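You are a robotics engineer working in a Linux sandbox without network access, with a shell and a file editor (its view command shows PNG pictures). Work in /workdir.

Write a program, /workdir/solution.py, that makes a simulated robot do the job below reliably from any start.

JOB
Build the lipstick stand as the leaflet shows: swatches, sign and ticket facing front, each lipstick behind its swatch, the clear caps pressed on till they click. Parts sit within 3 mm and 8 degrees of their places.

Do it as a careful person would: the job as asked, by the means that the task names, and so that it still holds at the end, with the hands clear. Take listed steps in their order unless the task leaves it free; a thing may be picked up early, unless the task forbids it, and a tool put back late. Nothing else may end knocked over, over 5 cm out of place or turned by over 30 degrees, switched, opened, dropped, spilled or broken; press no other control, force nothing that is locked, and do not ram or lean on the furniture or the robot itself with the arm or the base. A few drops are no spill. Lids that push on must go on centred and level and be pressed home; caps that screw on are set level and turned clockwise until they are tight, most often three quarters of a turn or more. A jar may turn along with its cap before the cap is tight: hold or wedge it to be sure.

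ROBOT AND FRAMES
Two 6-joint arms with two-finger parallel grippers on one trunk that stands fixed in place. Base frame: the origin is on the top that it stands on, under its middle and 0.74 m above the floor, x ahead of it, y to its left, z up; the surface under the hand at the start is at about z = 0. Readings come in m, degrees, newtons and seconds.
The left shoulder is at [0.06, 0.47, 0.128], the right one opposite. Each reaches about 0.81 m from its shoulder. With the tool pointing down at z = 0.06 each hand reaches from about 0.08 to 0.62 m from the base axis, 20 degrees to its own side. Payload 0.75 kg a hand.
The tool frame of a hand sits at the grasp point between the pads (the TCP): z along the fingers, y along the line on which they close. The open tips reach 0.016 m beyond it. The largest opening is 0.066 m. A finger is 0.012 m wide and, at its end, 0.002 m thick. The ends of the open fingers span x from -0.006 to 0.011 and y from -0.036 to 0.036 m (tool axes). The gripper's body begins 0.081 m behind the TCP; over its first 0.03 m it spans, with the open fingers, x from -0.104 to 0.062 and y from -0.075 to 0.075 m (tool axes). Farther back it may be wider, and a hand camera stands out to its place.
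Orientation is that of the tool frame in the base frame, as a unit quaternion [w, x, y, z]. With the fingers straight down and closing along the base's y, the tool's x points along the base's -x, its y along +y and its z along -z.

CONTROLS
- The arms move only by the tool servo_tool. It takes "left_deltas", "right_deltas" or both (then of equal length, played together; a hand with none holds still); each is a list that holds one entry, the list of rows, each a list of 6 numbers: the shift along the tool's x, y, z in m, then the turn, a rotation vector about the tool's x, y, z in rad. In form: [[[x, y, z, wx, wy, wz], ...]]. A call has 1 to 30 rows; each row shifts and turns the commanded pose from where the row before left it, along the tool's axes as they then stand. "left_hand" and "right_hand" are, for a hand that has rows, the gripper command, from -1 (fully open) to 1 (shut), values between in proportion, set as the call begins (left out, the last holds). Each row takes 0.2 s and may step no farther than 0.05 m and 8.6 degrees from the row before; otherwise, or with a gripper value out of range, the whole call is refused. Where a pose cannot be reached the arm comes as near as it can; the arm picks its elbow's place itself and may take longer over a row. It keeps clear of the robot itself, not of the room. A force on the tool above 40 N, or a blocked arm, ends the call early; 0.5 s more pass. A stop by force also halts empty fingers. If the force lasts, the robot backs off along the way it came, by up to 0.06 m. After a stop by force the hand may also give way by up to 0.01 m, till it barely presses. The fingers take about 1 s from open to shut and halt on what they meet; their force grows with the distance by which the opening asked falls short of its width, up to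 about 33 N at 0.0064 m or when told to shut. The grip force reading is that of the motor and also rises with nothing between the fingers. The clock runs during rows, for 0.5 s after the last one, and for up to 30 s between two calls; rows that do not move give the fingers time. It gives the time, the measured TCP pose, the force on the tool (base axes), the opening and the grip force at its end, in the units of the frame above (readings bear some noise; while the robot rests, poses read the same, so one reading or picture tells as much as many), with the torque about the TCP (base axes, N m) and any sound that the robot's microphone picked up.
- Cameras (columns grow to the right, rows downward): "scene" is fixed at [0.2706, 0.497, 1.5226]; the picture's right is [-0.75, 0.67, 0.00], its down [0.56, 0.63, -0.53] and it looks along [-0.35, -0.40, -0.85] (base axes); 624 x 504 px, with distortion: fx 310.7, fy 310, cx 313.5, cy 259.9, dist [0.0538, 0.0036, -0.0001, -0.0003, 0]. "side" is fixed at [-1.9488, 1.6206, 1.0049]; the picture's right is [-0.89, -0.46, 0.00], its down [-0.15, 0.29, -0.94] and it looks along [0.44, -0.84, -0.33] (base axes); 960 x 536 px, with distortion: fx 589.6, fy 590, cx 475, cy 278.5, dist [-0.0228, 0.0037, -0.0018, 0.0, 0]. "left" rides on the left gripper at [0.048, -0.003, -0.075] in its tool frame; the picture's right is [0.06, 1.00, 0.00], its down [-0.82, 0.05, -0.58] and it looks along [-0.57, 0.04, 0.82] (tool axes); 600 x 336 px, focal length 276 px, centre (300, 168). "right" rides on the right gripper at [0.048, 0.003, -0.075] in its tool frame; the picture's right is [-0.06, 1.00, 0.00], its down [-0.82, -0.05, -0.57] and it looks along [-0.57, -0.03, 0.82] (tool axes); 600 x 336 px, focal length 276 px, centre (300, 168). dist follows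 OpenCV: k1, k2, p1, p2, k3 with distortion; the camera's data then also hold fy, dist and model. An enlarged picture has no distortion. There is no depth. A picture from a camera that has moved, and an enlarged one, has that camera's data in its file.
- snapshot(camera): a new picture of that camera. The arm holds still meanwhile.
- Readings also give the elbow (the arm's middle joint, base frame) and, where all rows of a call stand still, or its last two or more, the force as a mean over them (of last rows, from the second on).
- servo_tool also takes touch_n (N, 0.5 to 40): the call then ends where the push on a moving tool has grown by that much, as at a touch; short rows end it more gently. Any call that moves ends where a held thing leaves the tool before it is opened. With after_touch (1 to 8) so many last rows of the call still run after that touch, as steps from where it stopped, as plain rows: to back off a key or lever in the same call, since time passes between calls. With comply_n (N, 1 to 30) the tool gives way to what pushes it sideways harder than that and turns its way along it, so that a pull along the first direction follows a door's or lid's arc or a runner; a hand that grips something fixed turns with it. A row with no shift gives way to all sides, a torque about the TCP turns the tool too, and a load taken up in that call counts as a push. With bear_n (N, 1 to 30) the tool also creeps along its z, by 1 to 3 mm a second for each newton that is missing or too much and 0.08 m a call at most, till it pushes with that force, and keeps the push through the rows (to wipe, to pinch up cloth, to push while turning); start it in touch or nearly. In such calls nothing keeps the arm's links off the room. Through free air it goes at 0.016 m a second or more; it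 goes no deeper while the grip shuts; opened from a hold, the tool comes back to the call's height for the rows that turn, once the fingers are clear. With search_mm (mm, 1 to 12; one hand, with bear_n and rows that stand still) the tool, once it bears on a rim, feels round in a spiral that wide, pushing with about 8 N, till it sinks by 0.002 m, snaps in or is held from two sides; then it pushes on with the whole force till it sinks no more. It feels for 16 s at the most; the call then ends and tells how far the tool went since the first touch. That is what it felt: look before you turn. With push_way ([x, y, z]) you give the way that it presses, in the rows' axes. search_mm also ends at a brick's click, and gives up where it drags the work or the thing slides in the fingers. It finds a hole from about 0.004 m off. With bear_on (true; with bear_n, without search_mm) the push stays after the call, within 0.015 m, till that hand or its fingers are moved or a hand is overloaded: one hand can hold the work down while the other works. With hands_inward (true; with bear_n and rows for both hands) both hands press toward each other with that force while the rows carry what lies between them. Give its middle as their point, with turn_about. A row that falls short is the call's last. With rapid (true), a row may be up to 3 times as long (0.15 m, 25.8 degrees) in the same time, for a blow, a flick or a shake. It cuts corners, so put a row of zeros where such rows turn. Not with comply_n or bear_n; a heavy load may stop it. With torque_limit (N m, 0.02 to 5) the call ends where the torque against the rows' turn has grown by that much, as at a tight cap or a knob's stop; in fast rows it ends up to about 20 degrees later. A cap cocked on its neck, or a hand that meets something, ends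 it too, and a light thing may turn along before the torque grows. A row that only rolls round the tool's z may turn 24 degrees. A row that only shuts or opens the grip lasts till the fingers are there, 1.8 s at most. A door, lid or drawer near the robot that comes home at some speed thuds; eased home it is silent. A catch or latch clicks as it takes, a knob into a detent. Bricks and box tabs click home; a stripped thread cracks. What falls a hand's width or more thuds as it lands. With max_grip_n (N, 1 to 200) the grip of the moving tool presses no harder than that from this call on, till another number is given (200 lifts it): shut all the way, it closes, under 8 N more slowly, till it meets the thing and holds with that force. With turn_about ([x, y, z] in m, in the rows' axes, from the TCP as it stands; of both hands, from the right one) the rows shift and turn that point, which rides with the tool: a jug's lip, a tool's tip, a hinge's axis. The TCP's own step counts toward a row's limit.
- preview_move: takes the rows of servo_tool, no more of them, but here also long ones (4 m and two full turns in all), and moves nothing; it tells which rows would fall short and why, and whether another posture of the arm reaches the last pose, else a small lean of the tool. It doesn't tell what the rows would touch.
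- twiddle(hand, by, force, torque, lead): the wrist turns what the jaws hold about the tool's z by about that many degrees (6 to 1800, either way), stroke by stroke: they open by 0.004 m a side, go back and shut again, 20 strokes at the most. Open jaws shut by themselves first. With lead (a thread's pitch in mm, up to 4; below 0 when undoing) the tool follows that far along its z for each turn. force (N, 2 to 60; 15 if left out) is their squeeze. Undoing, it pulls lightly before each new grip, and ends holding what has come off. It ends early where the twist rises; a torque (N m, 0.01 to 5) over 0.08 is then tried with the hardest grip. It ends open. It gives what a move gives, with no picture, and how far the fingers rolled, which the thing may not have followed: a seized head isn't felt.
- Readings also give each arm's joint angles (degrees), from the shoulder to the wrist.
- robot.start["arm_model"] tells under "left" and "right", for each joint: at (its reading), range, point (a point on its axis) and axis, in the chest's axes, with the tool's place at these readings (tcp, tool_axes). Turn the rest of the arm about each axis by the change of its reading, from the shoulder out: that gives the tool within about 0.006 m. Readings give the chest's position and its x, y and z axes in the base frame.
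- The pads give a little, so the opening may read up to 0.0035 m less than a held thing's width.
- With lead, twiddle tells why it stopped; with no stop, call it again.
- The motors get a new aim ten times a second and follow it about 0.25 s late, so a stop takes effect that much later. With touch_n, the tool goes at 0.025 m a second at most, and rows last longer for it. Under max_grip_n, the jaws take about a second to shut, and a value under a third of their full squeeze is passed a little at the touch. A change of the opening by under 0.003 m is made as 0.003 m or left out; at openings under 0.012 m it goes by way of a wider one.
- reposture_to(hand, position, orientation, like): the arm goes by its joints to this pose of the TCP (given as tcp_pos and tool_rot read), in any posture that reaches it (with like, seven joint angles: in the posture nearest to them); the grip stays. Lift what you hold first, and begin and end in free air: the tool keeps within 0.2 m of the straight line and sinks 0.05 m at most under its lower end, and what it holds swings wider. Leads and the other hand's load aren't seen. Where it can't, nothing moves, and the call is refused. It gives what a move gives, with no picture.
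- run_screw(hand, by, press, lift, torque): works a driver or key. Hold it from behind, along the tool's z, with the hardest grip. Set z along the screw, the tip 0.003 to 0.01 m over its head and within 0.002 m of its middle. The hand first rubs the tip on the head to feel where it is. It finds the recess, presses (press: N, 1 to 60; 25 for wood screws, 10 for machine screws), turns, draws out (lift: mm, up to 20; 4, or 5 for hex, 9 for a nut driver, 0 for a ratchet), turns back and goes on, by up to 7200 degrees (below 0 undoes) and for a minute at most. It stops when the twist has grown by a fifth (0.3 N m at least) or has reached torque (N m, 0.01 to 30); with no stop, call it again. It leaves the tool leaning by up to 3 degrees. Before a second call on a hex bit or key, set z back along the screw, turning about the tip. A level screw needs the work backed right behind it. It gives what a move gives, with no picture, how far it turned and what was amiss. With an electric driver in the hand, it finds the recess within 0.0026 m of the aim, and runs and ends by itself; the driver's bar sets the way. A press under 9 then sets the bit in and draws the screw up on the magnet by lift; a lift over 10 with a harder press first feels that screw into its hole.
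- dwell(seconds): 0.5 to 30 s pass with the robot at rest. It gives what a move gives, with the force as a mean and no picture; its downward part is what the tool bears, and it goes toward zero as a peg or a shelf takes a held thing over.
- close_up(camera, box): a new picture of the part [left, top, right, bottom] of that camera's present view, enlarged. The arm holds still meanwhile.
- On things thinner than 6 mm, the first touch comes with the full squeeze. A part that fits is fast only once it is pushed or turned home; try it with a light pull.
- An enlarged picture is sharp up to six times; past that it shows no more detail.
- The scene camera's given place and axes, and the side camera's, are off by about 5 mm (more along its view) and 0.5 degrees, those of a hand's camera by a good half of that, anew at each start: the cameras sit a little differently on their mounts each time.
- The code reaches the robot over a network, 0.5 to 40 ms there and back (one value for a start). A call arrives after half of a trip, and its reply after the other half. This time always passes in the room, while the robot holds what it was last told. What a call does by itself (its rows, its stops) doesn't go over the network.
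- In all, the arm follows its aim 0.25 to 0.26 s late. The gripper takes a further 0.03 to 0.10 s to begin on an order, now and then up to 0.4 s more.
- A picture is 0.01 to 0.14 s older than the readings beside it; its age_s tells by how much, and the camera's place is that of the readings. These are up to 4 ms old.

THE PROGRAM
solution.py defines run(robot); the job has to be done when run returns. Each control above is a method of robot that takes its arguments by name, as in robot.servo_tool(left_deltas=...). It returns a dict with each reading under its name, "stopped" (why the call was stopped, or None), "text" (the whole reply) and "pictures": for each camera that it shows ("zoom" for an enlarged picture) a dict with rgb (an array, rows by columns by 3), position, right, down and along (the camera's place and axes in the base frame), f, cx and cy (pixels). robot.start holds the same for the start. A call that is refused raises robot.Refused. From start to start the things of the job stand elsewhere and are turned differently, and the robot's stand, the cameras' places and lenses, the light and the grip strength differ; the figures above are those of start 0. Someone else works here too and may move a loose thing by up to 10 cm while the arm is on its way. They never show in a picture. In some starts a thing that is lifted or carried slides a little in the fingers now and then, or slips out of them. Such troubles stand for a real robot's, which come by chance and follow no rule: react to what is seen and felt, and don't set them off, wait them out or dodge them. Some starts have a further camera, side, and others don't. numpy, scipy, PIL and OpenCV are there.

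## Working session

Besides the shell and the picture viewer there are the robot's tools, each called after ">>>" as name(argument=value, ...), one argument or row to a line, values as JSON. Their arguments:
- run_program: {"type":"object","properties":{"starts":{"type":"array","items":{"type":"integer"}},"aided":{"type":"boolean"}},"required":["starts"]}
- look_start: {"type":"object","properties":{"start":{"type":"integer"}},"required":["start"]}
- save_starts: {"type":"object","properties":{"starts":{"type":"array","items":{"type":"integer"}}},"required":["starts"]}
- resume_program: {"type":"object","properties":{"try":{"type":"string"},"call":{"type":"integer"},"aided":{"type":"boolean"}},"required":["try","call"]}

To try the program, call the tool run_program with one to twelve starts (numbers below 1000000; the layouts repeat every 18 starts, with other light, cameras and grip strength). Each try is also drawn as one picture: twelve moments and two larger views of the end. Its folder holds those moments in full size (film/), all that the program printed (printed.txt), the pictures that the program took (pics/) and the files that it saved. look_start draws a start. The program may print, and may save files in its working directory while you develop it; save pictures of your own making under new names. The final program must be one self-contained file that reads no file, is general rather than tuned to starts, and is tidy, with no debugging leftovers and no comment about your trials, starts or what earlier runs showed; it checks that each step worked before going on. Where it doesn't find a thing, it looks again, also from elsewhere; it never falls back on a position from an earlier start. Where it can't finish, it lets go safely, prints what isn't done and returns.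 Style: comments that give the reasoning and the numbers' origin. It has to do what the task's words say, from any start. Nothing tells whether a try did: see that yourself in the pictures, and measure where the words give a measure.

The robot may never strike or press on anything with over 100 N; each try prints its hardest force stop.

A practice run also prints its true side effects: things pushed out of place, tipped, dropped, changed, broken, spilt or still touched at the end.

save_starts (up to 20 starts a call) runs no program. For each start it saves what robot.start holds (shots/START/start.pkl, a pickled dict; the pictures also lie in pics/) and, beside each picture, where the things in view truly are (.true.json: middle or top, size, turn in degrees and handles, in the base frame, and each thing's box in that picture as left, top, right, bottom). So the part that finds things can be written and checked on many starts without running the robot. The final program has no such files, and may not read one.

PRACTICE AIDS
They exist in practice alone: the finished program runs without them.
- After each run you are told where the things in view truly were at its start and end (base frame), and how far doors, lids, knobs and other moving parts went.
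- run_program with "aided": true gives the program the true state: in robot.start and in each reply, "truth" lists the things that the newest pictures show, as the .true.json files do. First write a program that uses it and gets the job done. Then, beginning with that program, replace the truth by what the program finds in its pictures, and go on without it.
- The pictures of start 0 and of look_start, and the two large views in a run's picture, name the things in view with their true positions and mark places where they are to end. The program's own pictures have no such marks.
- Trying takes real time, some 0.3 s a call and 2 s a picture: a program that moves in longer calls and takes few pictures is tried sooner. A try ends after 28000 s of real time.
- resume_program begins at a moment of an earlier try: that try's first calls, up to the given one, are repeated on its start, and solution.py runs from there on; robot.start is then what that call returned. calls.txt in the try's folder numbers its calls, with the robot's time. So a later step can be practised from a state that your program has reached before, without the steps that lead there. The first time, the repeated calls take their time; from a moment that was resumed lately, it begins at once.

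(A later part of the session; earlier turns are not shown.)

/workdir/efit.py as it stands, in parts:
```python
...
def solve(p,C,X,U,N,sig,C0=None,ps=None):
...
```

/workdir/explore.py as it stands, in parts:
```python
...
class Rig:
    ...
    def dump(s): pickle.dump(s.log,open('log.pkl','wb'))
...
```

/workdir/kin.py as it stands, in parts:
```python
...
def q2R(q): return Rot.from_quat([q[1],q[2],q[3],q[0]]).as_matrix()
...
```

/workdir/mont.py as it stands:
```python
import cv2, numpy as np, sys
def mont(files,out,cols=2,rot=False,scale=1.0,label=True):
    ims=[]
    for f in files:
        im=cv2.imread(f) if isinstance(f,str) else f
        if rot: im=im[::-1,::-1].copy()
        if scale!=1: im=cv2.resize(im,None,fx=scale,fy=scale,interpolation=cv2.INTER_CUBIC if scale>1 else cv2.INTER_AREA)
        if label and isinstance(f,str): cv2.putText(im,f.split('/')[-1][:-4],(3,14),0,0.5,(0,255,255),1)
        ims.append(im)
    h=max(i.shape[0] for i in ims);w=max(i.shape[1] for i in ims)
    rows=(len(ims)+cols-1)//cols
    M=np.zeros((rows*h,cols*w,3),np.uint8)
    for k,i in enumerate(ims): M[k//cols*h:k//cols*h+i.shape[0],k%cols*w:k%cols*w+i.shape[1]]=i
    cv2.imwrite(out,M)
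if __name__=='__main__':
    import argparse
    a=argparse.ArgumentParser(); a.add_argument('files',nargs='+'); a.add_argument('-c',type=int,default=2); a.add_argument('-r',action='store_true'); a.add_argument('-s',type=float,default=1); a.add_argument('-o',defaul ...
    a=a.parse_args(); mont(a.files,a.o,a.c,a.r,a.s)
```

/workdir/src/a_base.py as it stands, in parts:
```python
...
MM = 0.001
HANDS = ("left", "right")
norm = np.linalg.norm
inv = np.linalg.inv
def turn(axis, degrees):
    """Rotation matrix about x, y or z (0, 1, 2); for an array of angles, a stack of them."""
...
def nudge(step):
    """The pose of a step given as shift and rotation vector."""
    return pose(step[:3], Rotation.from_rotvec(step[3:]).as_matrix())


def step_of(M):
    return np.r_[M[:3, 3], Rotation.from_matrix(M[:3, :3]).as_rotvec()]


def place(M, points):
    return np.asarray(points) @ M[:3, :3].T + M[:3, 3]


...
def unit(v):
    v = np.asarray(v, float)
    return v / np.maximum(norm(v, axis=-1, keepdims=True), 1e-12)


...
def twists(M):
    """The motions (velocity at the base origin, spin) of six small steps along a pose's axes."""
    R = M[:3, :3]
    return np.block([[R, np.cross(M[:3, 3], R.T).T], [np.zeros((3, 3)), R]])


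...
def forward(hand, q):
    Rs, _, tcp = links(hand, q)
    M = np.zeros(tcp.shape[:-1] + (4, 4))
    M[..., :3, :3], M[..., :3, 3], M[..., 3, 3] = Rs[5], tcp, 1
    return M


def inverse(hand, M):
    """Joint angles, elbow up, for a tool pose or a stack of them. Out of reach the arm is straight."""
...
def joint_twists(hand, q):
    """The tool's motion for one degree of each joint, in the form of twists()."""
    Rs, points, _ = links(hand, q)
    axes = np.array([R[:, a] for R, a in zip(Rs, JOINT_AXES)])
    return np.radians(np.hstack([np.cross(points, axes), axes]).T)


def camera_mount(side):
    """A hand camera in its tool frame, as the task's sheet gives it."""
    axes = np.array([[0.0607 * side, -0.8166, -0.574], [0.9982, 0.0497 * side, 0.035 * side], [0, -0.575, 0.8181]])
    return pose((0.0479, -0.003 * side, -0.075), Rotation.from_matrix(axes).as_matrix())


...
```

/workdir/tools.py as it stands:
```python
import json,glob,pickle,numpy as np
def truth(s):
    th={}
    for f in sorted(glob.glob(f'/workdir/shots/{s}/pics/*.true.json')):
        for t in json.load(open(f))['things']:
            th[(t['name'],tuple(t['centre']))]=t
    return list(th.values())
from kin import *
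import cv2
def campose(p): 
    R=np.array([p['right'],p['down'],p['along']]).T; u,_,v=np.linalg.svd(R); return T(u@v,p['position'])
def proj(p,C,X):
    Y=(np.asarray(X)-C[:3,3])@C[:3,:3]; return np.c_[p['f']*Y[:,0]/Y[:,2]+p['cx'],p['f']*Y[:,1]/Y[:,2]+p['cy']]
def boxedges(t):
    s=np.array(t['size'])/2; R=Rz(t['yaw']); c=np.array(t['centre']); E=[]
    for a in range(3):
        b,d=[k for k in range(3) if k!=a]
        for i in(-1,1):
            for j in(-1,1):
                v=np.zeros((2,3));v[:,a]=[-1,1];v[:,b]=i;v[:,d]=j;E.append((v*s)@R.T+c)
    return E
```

```bash
cd /workdir; python3 - <<'EOF'
s=open('src/a_base.py').read()
i=s.index('def camera_mount')
s=s[:i].rstrip()+'\n\n\n'
open('src/a_base.py','w').write(s)
EOF
cat > src/b_shapes.py <<'EOF'
# ----------------------------------------------------------------------------------------------
# Shapes: solids for clearance and hiding, edges for fitting
# ----------------------------------------------------------------------------------------------
ANY, DARK, HOLE, CREASE = range(4)  # how an edge shows: any change, a dark outline, a dark opening, a fold
UP = np.array([0.0, 0.0, 1.0])


class Shape:
    """A rigid part in its own frame. Sizes are passed in millimetres and kept in metres.

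    An edge sample is a row: point, tangent, the normals of its two faces, kind, number of its edge.
    """

    def __init__(self):
        self.boxes, self.cylinders, self.walls = [], [], []
        self.edges = np.zeros((0, 14))
        self.edge_count = 0

    def add_edge(self, points, tangent, face1, face2, kind):
        self.edges = np.vstack([self.edges, self.rows(points * MM, tangent, face1, face2, kind, self.edge_count)])
        self.edge_count += 1

    @staticmethod
    def rows(points, tangent, face1, face2, kind, number):
        vectors = [np.broadcast_to(unit(v), points.shape) for v in (tangent, face1, face2)]
        return np.hstack([points, *vectors, np.tile([kind, number], (len(points), 1))])

    def line(self, a, b, face1, face2, kind=ANY, trim=1.5):
        a, b = np.array(a, float), np.array(b, float)
        length = norm(b - a)
        trim = min(trim, 0.35 * length)
        along = np.linspace(trim, length - trim, int(np.clip(length / 2.5, 2, 40)))
        self.add_edge(a + along[:, None] * unit(b - a), b - a, face1, face2, kind)

    def ring(self, centre, radius, face=UP, kind=ANY):
        """A circle round a vertical axis: a rim of a cylinder, or (HOLE) of an opening."""
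        a = np.linspace(0, 2 * np.pi, 32, endpoint=False)
        out = np.c_[np.cos(a), np.sin(a), 0 * a]
        for k in range(4):
            o = out[8 * k:8 * k + 8]
            self.add_edge(centre + radius * o, np.cross(UP, o), face, -o if kind == HOLE else o, kind)

    def slot(self, x, y, z, width, length):
        corners = np.array([(-1, -1, 0), (1, -1, 0), (1, 1, 0), (-1, 1, 0)]) * [width / 2, length / 2, 0] + [x, y, z]
        for a, b in zip(corners, np.roll(corners, -1, 0)):
            self.line(a, b, UP, np.cross(UP, b - a), HOLE)

    def prism(self, outline, axis, low, high, kind=ANY, trim=1.5):
        """The edges of an anticlockwise outline that is drawn out along an axis."""
        along = np.eye(3)[axis]
        corners = np.array(outline, float) @ np.eye(3)[[(axis + 1) % 3, (axis + 2) % 3]]
        sides = np.roll(corners, -1, 0) - corners
        normals = np.cross(sides, along)
        for k, corner in enumerate(corners):
            for level, face in ((low, -along), (high, along)):
                start = corner + level * along
                self.line(start, start + sides[k], face, normals[k], kind, trim)
            if trim < 2 and sides[k] @ normals[k - 1] < 0:  # a wide trim marks rounded corners
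                self.line(corner + low * along, corner + high * along, normals[k - 1], normals[k], kind)

    def box(self, xs, ys, zs):
        self.boxes.append(np.array([xs, ys, zs], float).T * MM)
        return self

    def block(self, width, depth, height, kind=ANY, trim=1.5):
        x, y = width / 2, depth / 2
        self.prism([(-x, -y), (x, -y), (x, y), (-x, y)], 2, 0, height, kind, trim)
        return self.box((-x, x), (-y, y), (0, height))

    def cylinder(self, radius, low, high, solid=True):
        self.walls.append((radius * MM, low * MM, high * MM))
        if solid:
            self.cylinders.append(self.walls[-1])

    def seen_from(self, eye):
        """The edge samples that face a point in the part's frame, with the cylinders' flanks."""
        e = self.edges
        sight = unit(eye - e[:, :3])
        front1, front2 = (sight * e[:, 6:9]).sum(1), (sight * e[:, 9:12]).sum(1)
        e = e.copy()
        e[(np.minimum(front1, front2) > 0.03) & (e[:, 12] != HOLE), 12] = CREASE
        found = [e[np.where(e[:, 12] == HOLE, front1, np.maximum(front1, front2)) > 0.03]]
        for k, ((radius, low, high), side) in enumerate(itertools.product(self.walls, (-1, 1))):
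            reach = np.hypot(eye[0], eye[1])
            if reach > 1.3 * radius:
                a = np.arctan2(eye[1], eye[0]) + side * np.arccos(radius / reach)
                out = np.array([np.cos(a), np.sin(a), 0])
                points = radius * out + np.linspace(low + MM, high - MM, 14)[:, None] * UP
                found.append(self.rows(points, UP, out, out, ANY, self.edge_count + k))
        return np.vstack(found)

    def distance(self, points):
        """Signed distance of points from the solids."""
        gaps = []
        for low, high in self.boxes:
            gaps.append(np.maximum(low - points, points - high))
        for radius, low, high in self.cylinders:
            z = points[..., 2]
            gaps.append(np.stack([norm(points[..., :2], axis=-1) - radius, low - z, z - high], -1))
        return np.min([norm(np.maximum(g, 0), axis=-1) + np.minimum(g.max(-1), 0) for g in gaps], 0)

    def hides(self, eye, points, grow):
        """Which points lie behind the solids, grown by that much, as seen from the eye."""
        ray = points - eye + 1e-12
        hidden = np.zeros(len(points), bool)
        for low, high in self.boxes:
            t0, t1 = (low - grow - eye) / ray, (high + grow - eye) / ray
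            hidden |= np.maximum(np.minimum(t0, t1).max(1), 0) < np.minimum(np.maximum(t0, t1).min(1), 1)
        for radius, low, high in self.cylinders:
            a, b = (ray[:, :2] ** 2).sum(1), ray[:, :2] @ eye[:2]
            half = np.sqrt(np.maximum(b * b - a * (eye[:2] @ eye[:2] - (radius + grow) ** 2), 0))
            t0, t1 = (low - grow - eye[2]) / ray[:, 2], (high + grow - eye[2]) / ray[:, 2]
            enter = np.maximum((-b - half) / a, np.minimum(t0, t1))
            leave = np.minimum((-b + half) / a, np.maximum(t0, t1))
            hidden |= np.maximum(enter, 0) < np.minimum(leave, 1)
        return hidden

    def bounds(self):
        spans = self.boxes + [np.array([(-r, -r, low), (r, r, high)]) for r, low, high in self.cylinders]
        return np.min(spans, (0, 1)), np.max(spans, (0, 1))

    def corners(self):
        return np.array(list(itertools.product(*zip(*self.bounds()))))


# Each part's frame has x to the right, y to the back and z up as the stand is seen from the
# front, with the origin under its middle.
PLINTH_TOP = 22
PANEL_X, PANEL_Y = 85, 24


def plinth_shape():
    s = Shape().block(220, 170, PLINTH_TOP, DARK, trim=6)
    for side in (-1, 1):
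        s.slot(side * PANEL_X, PANEL_Y, PLINTH_TOP, 7.2, 81.2)
    return s


def bar_shape():
    s = Shape().block(200, 38, 16, trim=4)
    for x in (-45, 0, 45):
        s.ring((x, 0, 16), 12.3, kind=HOLE)
    return s


PLINTH, BAR = plinth_shape(), bar_shape()

# The edges of the two fingers that a hand camera sees against the room: the tip of the inner face,
# that face's far edge and the near outer edge. y counts from the inner face outward.
FINGER_EDGES = (((8.3, 1.6, 15.6), (15.1, 9.8, -12.4), (1, 0, 1)),
                ((8.3, 0, 15.6), (-1.7, 0, 16.1), (0, -1, 0)),
                ((-1.7, 0, 16.1), (-17.7, 4.0, -33.9), (0, -1, 0)))
# Convex pieces of a finger (blade, knuckle, root), as sections (z, x from, x to, y from, y to).
FINGER_PIECES = (((16.2, -2, 8.5, 0, 1.8), (-35, -18.5, 21, 4, 16.5)),
                 ((-27, 12, 22, 3, 15), (-36, 12, 27.5, 3, 18), (-46, 8, 27, 3, 18)),
                 ((-35, -18.5, 21, 4, 16.5), (-60, -22, 22, 4, 19)))


def finger_shape(width):
    s = Shape()
    for side in (-1, 1):
        mirror, half = np.array([1, side, 1]), np.array([0, width / MM / 2, 0])
        for a, b, out in FINGER_EDGES:
            a, b, out = (a + half) * mirror, (b + half) * mirror, out * mirror
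            for start, end in ((a, (a + b) / 2), ((a + b) / 2, b)):
                s.line(start, end, out, out, DARK, trim=1)
    return s


def finger_pieces(width):
    """The corner points of each convex piece of both fingers, in the tool frame."""
    return [np.array([(x * MM, side * (y * MM + width / 2), z * MM)
                      for z, x0, x1, y0, y1 in piece for x in (x0, x1) for y in (y0, y1)])
            for side in (-1, 1) for piece in FINGER_PIECES]


EOF
cat > src/c_filter.py <<'EOF'
# ----------------------------------------------------------------------------------------------
# The filter: what is known of the arms' errors and the parts' poses
# ----------------------------------------------------------------------------------------------
def spread(shift_mm, turn_degrees):
    """Standard deviations of a pose, as six numbers."""
    return np.r_[np.ones(3) * shift_mm * MM, np.radians(np.ones(3) * turn_degrees)]


class Filter:
    """One covariance over blocks of unknowns; each block keeps its own estimate and takes steps."""

    def __init__(self):
        self.P = np.zeros((0, 0))
        self.blocks = []

    def add(self, block, sigma):
        n, k = len(self.P), len(sigma)
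        block.index = slice(n, n + k)
        self.P = np.pad(self.P, (0, k))
        self.blocks.append(block)
        self.forget(block.index, sigma)

    def forget(self, index, sigma):
        self.P[index, :] = self.P[:, index] = 0
        self.loosen(index, sigma)

    def loosen(self, index, sigma):
        self.P[index, index] += np.diag(np.square(sigma))

    def columns(self, index, values):
        W = np.zeros((6, len(self.P)))
        W[:, index] = values
        return W

    def step(self, dx):
        for block in self.blocks:
            block.step(dx[block.index])

    def whiten(self, W):
        """For a motion W dx: L and K with motion = L z and dx = K z, z being standard normal."""
        values, vectors = np.linalg.eigh(W @ self.P @ W.T)
        root = np.sqrt(np.maximum(values, 1e-14))
        return vectors * root, self.P @ W.T @ vectors / root

    def narrow(self, K, information):
        self.P -= K @ (np.eye(6) - inv(np.eye(6) + information)) @ K.T
        self.P = (self.P + self.P.T) / 2


class Frame:
    """A pose that rides on a parent: a part on the table, on the stand or in a hand, or a camera."""

    def __init__(self, filter_, local, sigma, parent=None):
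        self.filter, self.local, self.parent = filter_, local, parent
        filter_.add(self, sigma)

    def step(self, dx):
        self.local = self.local @ nudge(dx)

    def pose(self):
        return self.local if self.parent is None else self.parent.pose() @ self.local

    def motion(self):
        """How the frame moves with each unknown of the filter."""
        W = self.filter.columns(self.index, twists(self.pose()))
        return W if self.parent is None else W + self.parent.motion()

    def put(self, local, sigma, parent=None):
        """Starts the estimate afresh."""
        self.local, self.parent = local, parent
        self.filter.forget(self.index, sigma)

    def hand_to(self, parent):
        """Lets the frame ride on another parent, keeping what is known of its place."""
        world, W = self.pose(), self.motion()
        if parent is not None:
            W = W - parent.motion()
        F = np.eye(len(self.filter.P))
        F[self.index] = np.linalg.solve(twists(world), W)
        self.filter.P = F @ self.filter.P @ F.T
        self.local, self.parent = (world if parent is None else inv(parent.pose()) @ world), parent


class Part(Frame):
    def __init__(self, filter_, name, shape, local, sigma, parent=None):
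        super().__init__(filter_, local, sigma, parent)
        self.name, self.shape = name, shape


class Tool:
    """The true pose of a hand: its reading, plus errors of the joints that the motors don't see."""
    ZERO = np.array([1.5, 1.5, 1.5, 2.0, 2.0, 5.0])
    SLOP = np.array([0.15, 0.15, 0.15, 0.2, 0.2, 0.2])

    def __init__(self, filter_, hand, read, width):
        self.filter, self.hand, self.read, self.width = filter_, hand, read, width
        self.errors = np.zeros(12)
        filter_.add(self, np.r_[self.ZERO, self.SLOP])
        self.slop = slice(self.index.stop - 6, self.index.stop)

    def step(self, dx):
        self.errors += dx

    def basis(self, q):
        return np.hstack([np.eye(6), np.eye(6)])

    def true_joints(self, read):
        q = inverse(self.hand, read)
        return q + self.basis(q) @ self.errors

    def pose(self):
        return forward(self.hand, self.true_joints(self.read))

    def motion(self):
        q = self.true_joints(self.read)
        return self.filter.columns(self.index, joint_twists(self.hand, q) @ self.basis(q))

    def update(self, read):
        travel = np.abs(inverse(self.hand, read) - inverse(self.hand, self.read))
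        keep = np.exp(-travel / 6)
        P = self.filter.P
        P[self.slop] *= keep[:, None]
        P[:, self.slop] *= keep
        self.filter.loosen(self.slop, self.SLOP * np.sqrt(1 - keep ** 2))
        self.errors[-6:] *= keep
        self.read = read


# ----------------------------------------------------------------------------------------------
# Fitting edges to a picture
# ----------------------------------------------------------------------------------------------
def camera_pose(data):
    axes = np.array([data["right"], data["down"], data["along"]]).T
    return pose(data["position"], Rotation.from_matrix(axes).as_matrix())


class Picture:
    """A picture of a hand camera, with what hides things in it."""

    def __init__(self, data, camera, others):
        self.rgb = data["rgb"].astype(np.float32)
        self.f, self.centre = data["f"], np.array([data["cx"], data["cy"]])
        self.size = np.array(self.rgb.shape[1::-1])
        self.camera, self.others = camera, others
        self.mask_fingers()

    def mask_fingers(self):
        self.fingers = np.zeros(self.rgb.shape[:2], np.uint8)
        for piece in finger_pieces(self.camera.parent.width):
            hull = cv2.convexHull(self.project(piece, self.camera.local).astype(np.int32))
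            cv2.fillConvexPoly(self.fingers, hull, 1)
        self.fingers = cv2.dilate(self.fingers, np.ones((7, 7), np.uint8))

    def project(self, points, camera=None):
        C = self.camera.pose() if camera is None else camera
        Y = (points - C[:3, 3]) @ C[:3, :3]
        return self.f * Y[..., :2] / np.maximum(Y[..., 2:], 0.01) + self.centre

    def rays(self, pixels):
        ahead = np.c_[(np.asarray(pixels, float) - self.centre) / self.f, np.ones(len(pixels))]
        return ahead @ self.camera.pose()[:3, :3].T

    def on_level(self, pixels, z):
        """Where the pixels' rays meet a level plane."""
        eye, rays = self.camera.pose()[:3, 3], self.rays(pixels)
        return eye + rays * ((z - eye[2]) / np.minimum(rays[:, 2], -1e-3))[:, None]

    def lookup(self, image, pixels, outside=0):
        p = (pixels - 0.5).astype(np.float32)
        return cv2.remap(image, p[..., 0], p[..., 1], cv2.INTER_LINEAR, borderValue=(outside,) * 3)

    def in_view(self, points, part=None):
        """Which points are inside the picture, clear of the fingers and not behind anything."""
        eye = self.camera.pose()[:3, 3]
        clear = self.lookup(self.fingers, self.project(points)[None], 1)[0] == 0
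        for other in self.others:
            back = inv(other.pose())
            clear &= ~other.shape.hides(place(back, eye), place(back, points), -0.3 * MM if other is part else other.blur)
        return clear

    def edge_strength(self, pixels, normals, kinds, reach):
        """Across each edge sample: offsets, the contrast there, and how much it counts as that edge."""
        offsets = np.arange(-reach - 1, reach + 1.1, 0.5)
        line = pixels[:, None] + offsets[:, None] * normals[:, None]
        along = (normals[:, ::-1] * [1, -1])[:, None]
        colour = np.mean([self.lookup(self.rgb, line + k * along) for k in (-2, -1, 0, 1, 2)], 0)
        change = colour[:, 4:] - colour[:, :-4]
        grey = change.mean(-1)
        contrast = np.sqrt(grey ** 2 + 2 * ((change - grey[..., None]) ** 2).mean(-1))
        contrast = np.where((kinds == DARK)[:, None], grey, np.where((kinds == HOLE)[:, None], -grey, contrast))
        # Noise and shading grow with the brightness, so contrast counts relative to it.
        relative = np.maximum(contrast, 0) / (0.05 * np.minimum(colour[:, 4:], colour[:, :-4]).mean(-1) + 2)
        peak = np.zeros_like(contrast, bool)
        peak[:, 1:-1] = (contrast[:, 1:-1] >= contrast[:, :-2]) & (contrast[:, 1:-1] > contrast[:, 2:])
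        inside = ((line > 3) & (line < self.size - 3)).all(-1)[:, 2:-2]
        return offsets[2:-2], contrast, peak * inside * relative ** 2 / (relative ** 2 + 2), line[:, 2:-2]


class EdgeFit:
    """Fits one frame's edges to one picture, within what the filter holds possible."""

    def __init__(self, picture, frame, shape, own_fingers=False):
        self.picture, self.frame, self.filter, self.own_fingers = picture, frame, frame.filter, own_fingers
        M = frame.pose()
        samples = shape.edges if own_fingers else shape.seen_from(place(inv(M), picture.camera.pose()[:3, 3]))
        self.total = len(samples)
        self.samples = samples if own_fingers else samples[picture.in_view(place(M, samples[:, :3]), frame)]
        self.L, self.K = self.filter.whiten(frame.motion() - picture.camera.motion())
        self.z = np.zeros(6)
        self.support, self.count = 0.0, len(self.samples)

    def linearise(self):
        """Pixels and outward normals of the samples, and their shift in pixels per unit of z."""
        picture, s, M = self.picture, self.samples, self.frame.pose()
        C = picture.camera.pose()
        X = place(M, s[:, :3])
        pixels = picture.project(X, C)
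        tangent = unit(picture.project(X + 1e-4 * s[:, 3:6] @ M[:3, :3].T, C) - pixels)
        normals = tangent[:, ::-1] * [1, -1]
        Y = (X - C[:3, 3]) @ C[:3, :3]
        self.scale = picture.f / Y[:, 2]
        grad = (self.scale[:, None] * np.c_[normals, -(normals * Y[:, :2]).sum(1) / Y[:, 2]]) @ C[:3, :3].T
        out = np.where(s[:, 12:13] == HOLE, s[:, 9:12], s[:, 6:9] + s[:, 9:12]) @ M[:3, :3].T
        sign = np.where((grad * out).sum(1) < 0, -1.0, 1.0)[:, None]
        return pixels, normals * sign, np.hstack([grad, np.cross(X, grad)]) * sign @ self.L

    def profiles(self, reach):
        pixels, normals, J = self.linearise()
        offsets, contrast, merit, line = self.picture.edge_strength(pixels, normals, self.samples[:, 12], reach)
        if not self.own_fingers:
            merit = merit * (self.picture.lookup(self.picture.fingers, line) == 0)
        return J, offsets, contrast, merit.astype(np.float32)

    def move_to(self, z):
        self.filter.step(self.K @ (z - self.z))
        self.z = z

    def search(self, widest):
        """Finds the pose at which most outline samples meet an edge, by ever closer random draws."""
        doubt = norm(self.linearise()[2], axis=1).max() * widest
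        reach = int(np.clip(3 * doubt, 3, 45))
        J, offsets, _, merit = self.profiles(reach)
        keep = np.flatnonzero(self.samples[:, 12] != CREASE)
        keep = keep[::len(keep) // 150 + 1]
        J, merit, rng = J[keep], merit[keep], np.random.default_rng(0)
        draws, blur = self.z + widest * rng.standard_normal((1500, 6)), max(0.45 * min(doubt, 10), 0.7)
        while True:
            bell = np.exp(-0.5 * (np.arange(-int(6 * blur), int(6 * blur) + 1) / (2 * blur)) ** 2)
            padded = np.pad(merit, ((0, 0), (len(bell) // 2,) * 2))
            near = np.max([b * padded[:, k:k + len(offsets)] for k, b in enumerate(bell)], 0)
            near[:, [0, -1]] = 0
            at = np.clip(np.rint(2 * ((draws - self.z) @ J.T + reach)).astype(int), 0, len(offsets) - 1)
            score = near[np.arange(len(J)), at].mean(1) - 0.002 * (draws ** 2).sum(1) / widest ** 2
            best = draws[np.argsort(-score)[:40]]
            if blur <= 0.7:
                return self.move_to(best[0])
            blur = max(0.75 * blur, 0.7)
            jitter = np.linalg.cholesky(inv(2 * np.eye(6) / widest ** 2 + J.T @ J / len(J) / blur ** 2 * 3))
            draws = np.vstack([best, np.repeat(best, 25, 0) + rng.standard_normal((1000, 6)) @ jitter.T])

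    def refine(self, reach):
        """Least squares on the nearest edges; returns the information that they give on z."""
        J, offsets, contrast, merit = self.profiles(reach + 1)
        k = np.clip((merit * np.exp(-0.5 * (offsets / reach * 1.5) ** 2)).argmax(1), 1, len(offsets) - 2)
        i = np.arange(len(k))
        a, b, c = contrast[i, k - 1], contrast[i, k], contrast[i, k + 1]
        found = offsets[k] + 0.25 * np.clip((a - c) / np.minimum(a - 2 * b + c, -1e-6), -2, 2)
        merit, crease = merit[i, k], self.samples[:, 12] == CREASE
        # The samples of one edge share an error (bevels, blur) of about 0.15 mm and 0.2 px.
        numbers = self.samples[:, 13].astype(int)
        shared = (0.2 + 0.15 * MM * self.scale) * np.where(crease, 2, 1)
        variance = 0.3 ** 2 + np.bincount(numbers)[numbers] * shared ** 2
        width, z = shared + 0.15 * reach, self.z
        for _ in range(8):
            miss = found - J @ (z - self.z)
            weight = merit * (merit > 0.15) / variance / (1 + (miss / (1.5 * width)) ** 2) ** 2
            information = J.T @ (J * weight[:, None])
            z = z + np.linalg.solve(information + np.eye(6), J.T @ (weight * miss) - z)
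        self.move_to(z)
        self.miss, self.merit = miss, merit
        self.agrees = (np.abs(miss) < 2 * width) & (merit > 0.2)
        self.support = self.agrees[~crease].mean() if (~crease).any() else 0.0
        return information

    def run(self, least=0.5, widest=1.0):
        """True, with the filter updated, if that share of the outline lies on edges."""
        if (self.samples[:, 12] != CREASE).sum() < 12:
            return False
        self.search(widest)
        for reach in (4, 2, 2):
            information = self.refine(reach)
        if self.support < least or norm(self.z) > 6 * widest:
            self.move_to(np.zeros(6))
            return False
        self.filter.narrow(self.K, information)
        return True


EOF
cat > dev.py <<'EOF'
import sys,pickle,glob,json,time
exec(''.join(open(f).read() for f in sorted(glob.glob('/workdir/src/[abc]_*.py'))))
from tools import truth,q2R
from mont import mont
np.set_printoptions(suppress=True,linewidth=200,precision=2)
Part.blur=MM
def readpose(r,h): return pose(r[h+'_tcp_pos'],q2R(r[h+'_tool_rot']))
def draw(pic,fits,gam=1):
    im=(255*(pic.rgb/255)**gam).astype('u1')[:,:,::-1].copy()
    c,_=cv2.findContours(pic.fingers,cv2.RETR_LIST,cv2.CHAIN_APPROX_NONE);cv2.drawContours(im,c,-1,(255,128,0),1)
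    for f in fits:
        if not len(f.samples): continue
        u=pic.project(place(f.frame.pose(),f.samples[:,:3]))
        ag=getattr(f,'agrees',np.zeros(len(u),bool))
        for p,a,k in zip(u,ag,f.samples[:,12]): cv2.circle(im,(int(p[0]),int(p[1])),0 if k==CREASE else 1,(0,255,0) if a else (0,0,255),-1)
    return im
def truepart(F,t,shape,sig,dz=0):
    return Part(F,t['name'],shape,pose([*t['centre'][:2],t['foot_top_z'][0]+dz],turn(2,t['yaw'])),sig)
EOF
cat > an4.py <<'EOF'
from dev import *
Tool.SLOP=np.array([.5]*6)
res={}
for s,runs in ((0,('005_start0','006_start0')),(1,('005_start1',))):
    st=pickle.load(open(f'shots/{s}/start.pkl','rb'));F=Filter()
    tools={h:Tool(F,h,readpose(st,h),.066) for h in HANDS}
    mount={h:inv(readpose(st,h))@camera_pose(st['pictures'][h]) for h in HANDS}
    cams={h:Frame(F,mount[h],spread(2.5,.3),tools[h]) for h in HANDS}
    parts=[truepart(F,t,PLINTH if 'plinth' in t['name'] else BAR,spread([.4,.4,.05],[.02,.02,.4])) for t in truth(s) if 'plinth' in t['name'] or ' bar' in t['name']]
    ims=[];out=[]
    for run in runs:
      for e in pickle.load(open(f'runs/{run}/log.pkl','rb')):
        if e['kind']!='pic' or e['name'] in('grip',): continue
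        h=e['h'];rd=camera_pose(e['pic'])@inv(mount[h])
        if norm(rd[:3,3]-tools[h].read[:3,3])>.003: F.forget(tools[h].slop,Tool.SLOP);tools[h].errors[-6:]=0
        tools[h].read=rd;tools[h].width=e['r'][h+'_width']
        pic=Picture(e['pic'],cams[h],parts);fits=[]
        if len(out)<3 or out[-3]['h']!=h or e['name']=='fing':
            f=EdgeFit(pic,tools[h],finger_shape(tools[h].width),True);ok=tools[h].width>.01 and f.run(.4);pic.mask_fingers();fits.append(f)
        if e['name']!='fing':
          for p in parts:
            f=EdgeFit(pic,p,p.shape);f.ok=f.run(.5);fits.append(f)
        ims.append(draw(pic,fits,.7))
        W=tools[h].motion()
        out.append(dict(h=h,e=e,q=inverse(h,rd),err=tools[h].errors[:6]+tools[h].errors[6:],cam=cams[h].pose(),sup=[round(f.support,2) for f in fits],P=F.P[tools[h].slop,tools[h].slop].copy()))
    for h in HANDS: print(s,h,tools[h].errors[:6],step_of(inv(mount[h])@cams[h].local)*([1000]*3+[57.3]*3))
    print([o['sup'] for o in out[:46:3]])
    res[s]=out
    if s==0: mont([ims[i] for i in (0,5,26,47,56,74,94,104)],'tmp/m.png',2,True)
pickle.dump(res,open('tmp/an4.pkl','wb'))
EOF
time python3 an4.py
```

```text
0 left [-0.03 -0.21 -0.14  0.14  0.75 -5.46] [-1.25 -0.4  -5.25  0.14  0.05 -0.01]
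0 right [ 0.91  0.29 -0.66 -0.86  0.12  7.97] [ 0.16 -1.57  7.02 -0.15 -0.29  0.16]
[[np.float64(0.99), np.float64(0.97), np.float64(0.85), np.float64(0.83)], [np.float64(0.99), np.float64(0.78), np.float64(0.84)], [np.float64(1.0), 0.0, np.float64(0.81)], [np.float64(0.99), 0.0, np.float64(0.73)], [np.float64(0.98), np.float64(0.89), np.float64(0.87)], [np.float64(1.0), np.float64(0.85), np.float64(0.82)], [np.float64(0.99), np.float64(0.82), np.float64(0.86)], [np.float64(0.99), np.float64(0.89), np.float64(0.83)], [np.float64(0.93), np.float64(0.97), np.float64(0.66), np.float64(0.51)], [np.float64(0.87), np.float64(0.81), np.float64(0.63)], [np.float64(0.92), np.float64(0.65), np.float64(0.67)], [np.float64(0.89), 0.0, np.float64(0.67)], [np.float64(0.86), np.float64(0.69), np.float64(0.59)], [np.float64(0.97), np.float64(0.58), np.float64(0.74)], [np.float64(0.99), 0.0, np.float64(0.68)], [np.float64(1.0), np.float64(0.78), np.float64(0.76)]]
1 left [ 0.77 -1.23  1.17 -3.48 -0.81  0.39] [ 0.84  0.63 -3.1  -0.36  0.17  0.07]
1 right [-1.71 -0.8   1.01  4.11  0.52 -2.31] [-0.07 -2.78 -0.12  0.23  0.26  0.26]
[[np.float64(0.84), np.float64(0.97), 0.0, 0.0], [np.float64(0.99), np.float64(0.84), np.float64(0.87)], [np.float64(1.0), np.float64(0.84), np.float64(0.8)], [np.float64(0.98), np.float64(0.76), np.float64(0.78)], [np.float64(1.0), np.float64(0.8), np.float64(0.81)], [np.float64(0.97), np.float64(0.83), np.float64(0.85)], [np.float64(0.99), np.float64(0.85), np.float64(0.85)], [np.float64(0.99), np.float64(0.87), np.float64(0.85)], [np.float64(0.87), np.float64(0.99), np.float64(0.7), np.float64(0.7)], [np.float64(0.85), 0.0, np.float64(0.92)], [np.float64(0.82), 0.0, np.float64(0.79)], [np.float64(0.99), np.float64(0.8), 0.0], [np.float64(0.98), np.float64(0.49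), np.float64(0.88)], [np.float64(0.83), np.float64(0.92), np.float64(0.91)], [np.float64(1.0), np.float64(0.68), np.float64(0.75)], [np.float64(0.99), np.float64(0.9), np.float64(0.85)]]
real	0m7.102s
user	0m12.894s
sys	0m0.456s
```

View /workdir/tmp/m.png

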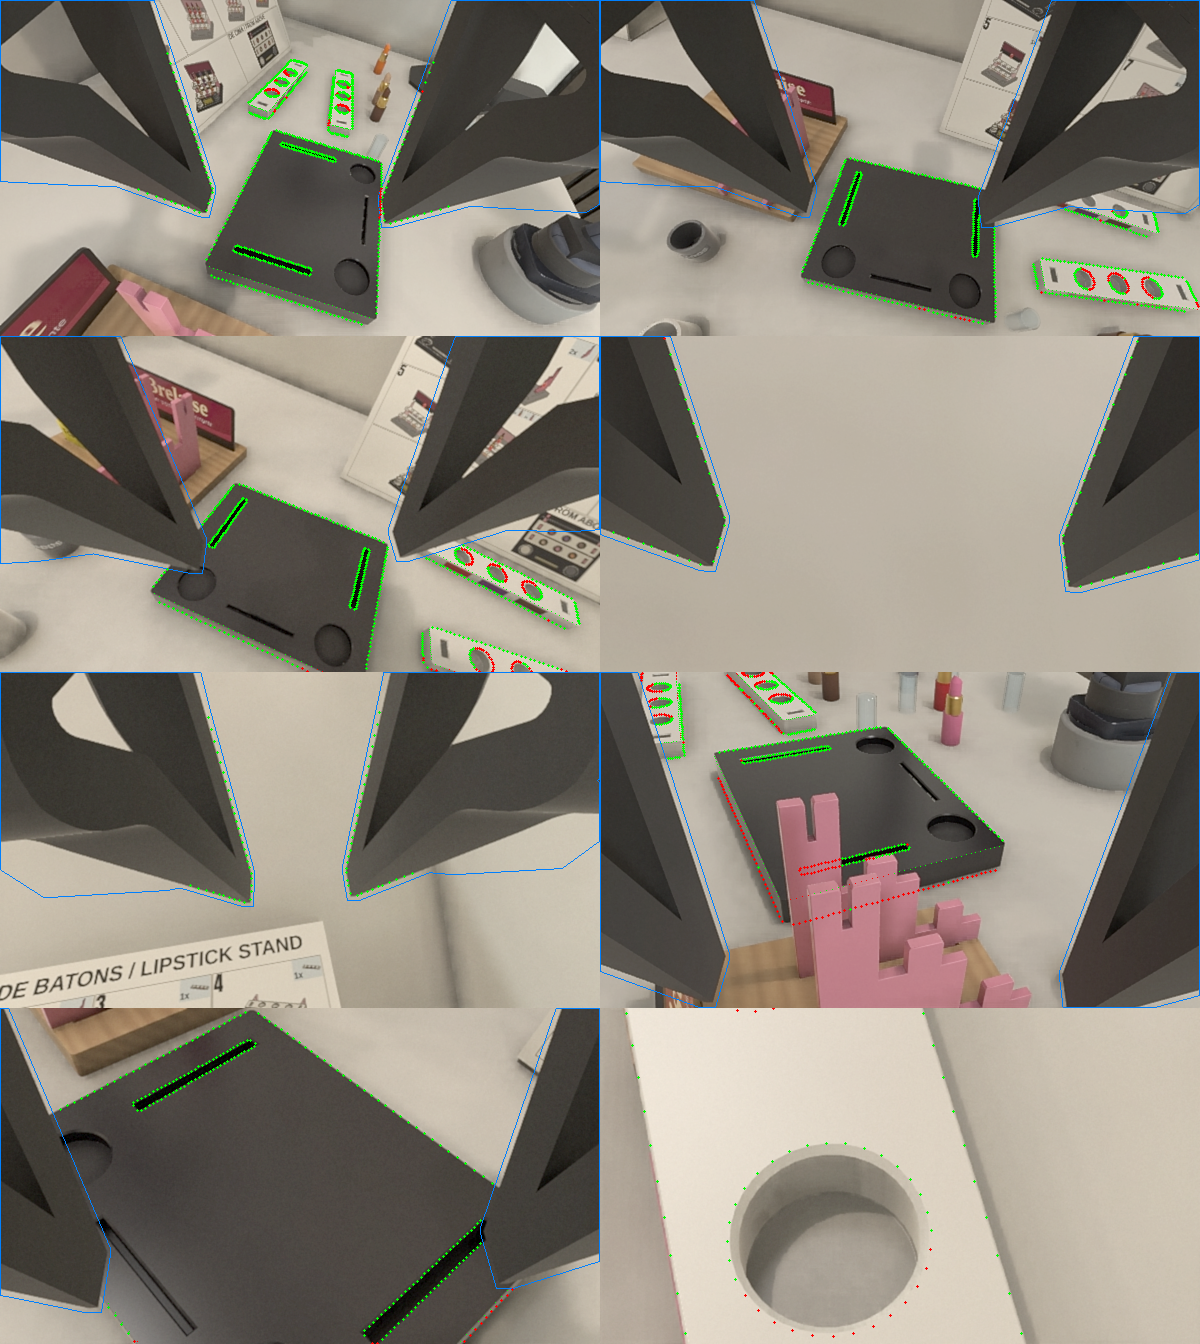

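```bash
cd /workdir
cat > an5.py <<'EOF'
from dev import *
res=pickle.load(open('tmp/an4.pkl','rb'))[0]
def rect(o,M,xs,ys,k=5):
    p=o['e']['pic'];Y,X=np.mgrid[ys[1]:ys[0]:-1/k,xs[0]:xs[1]:1/k];P=place(M,np.c_[X.ravel(),Y.ravel(),0*X.ravel()]*MM)
    C=o['cam'];Q=(P-C[:3,3])@C[:3,:3];u=(p['f']*Q[:,:2]/Q[:,2:]+[p['cx'],p['cy']]-.5).reshape(*X.shape,2).astype('f')
    return cv2.remap(p['rgb'][:,:,::-1],u[...,0],u[...,1],cv2.INTER_CUBIC)
def grid(im,xs,ys,k=5):
    im=im.copy();g=im.copy()
    for x in range(-200,200,10):
        c=int((x-xs[0])*k);cv2.line(g,(c,0),(c,9999),(255,255,0));cv2.putText(im,str(x),(c+1,10),0,.33,(0,255,255))
    for y in range(-200,200,10):
        c=int((ys[1]-y)*k);cv2.line(g,(0,c),(9999,c),(255,255,0));cv2.putText(im,str(y),(0,c-1),0,.33,(0,255,255))
    return cv2.addWeighted(im,.7,g,.3,0)
if __name__=='__main__':
    R=[o for o in res if o['e']['name']=='rack']
    M=pose([.291,.263,.016],np.array([[1,0,0],[0,0,1],[0,-1,0]]).T)
    xs,ys=(-65,65),(-10,120)
    a=rect(R[1],M,xs,ys);b=rect(R[2],M,xs,ys);a=np.where(b.sum(2,keepdims=True)>0,b,a)
    mont([grid(a,xs,ys),grid(rect(R[3],M,xs,ys),xs,ys)],'tmp/m.png',2)
EOF
python3 an5.py
```

```text
(no output)
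```

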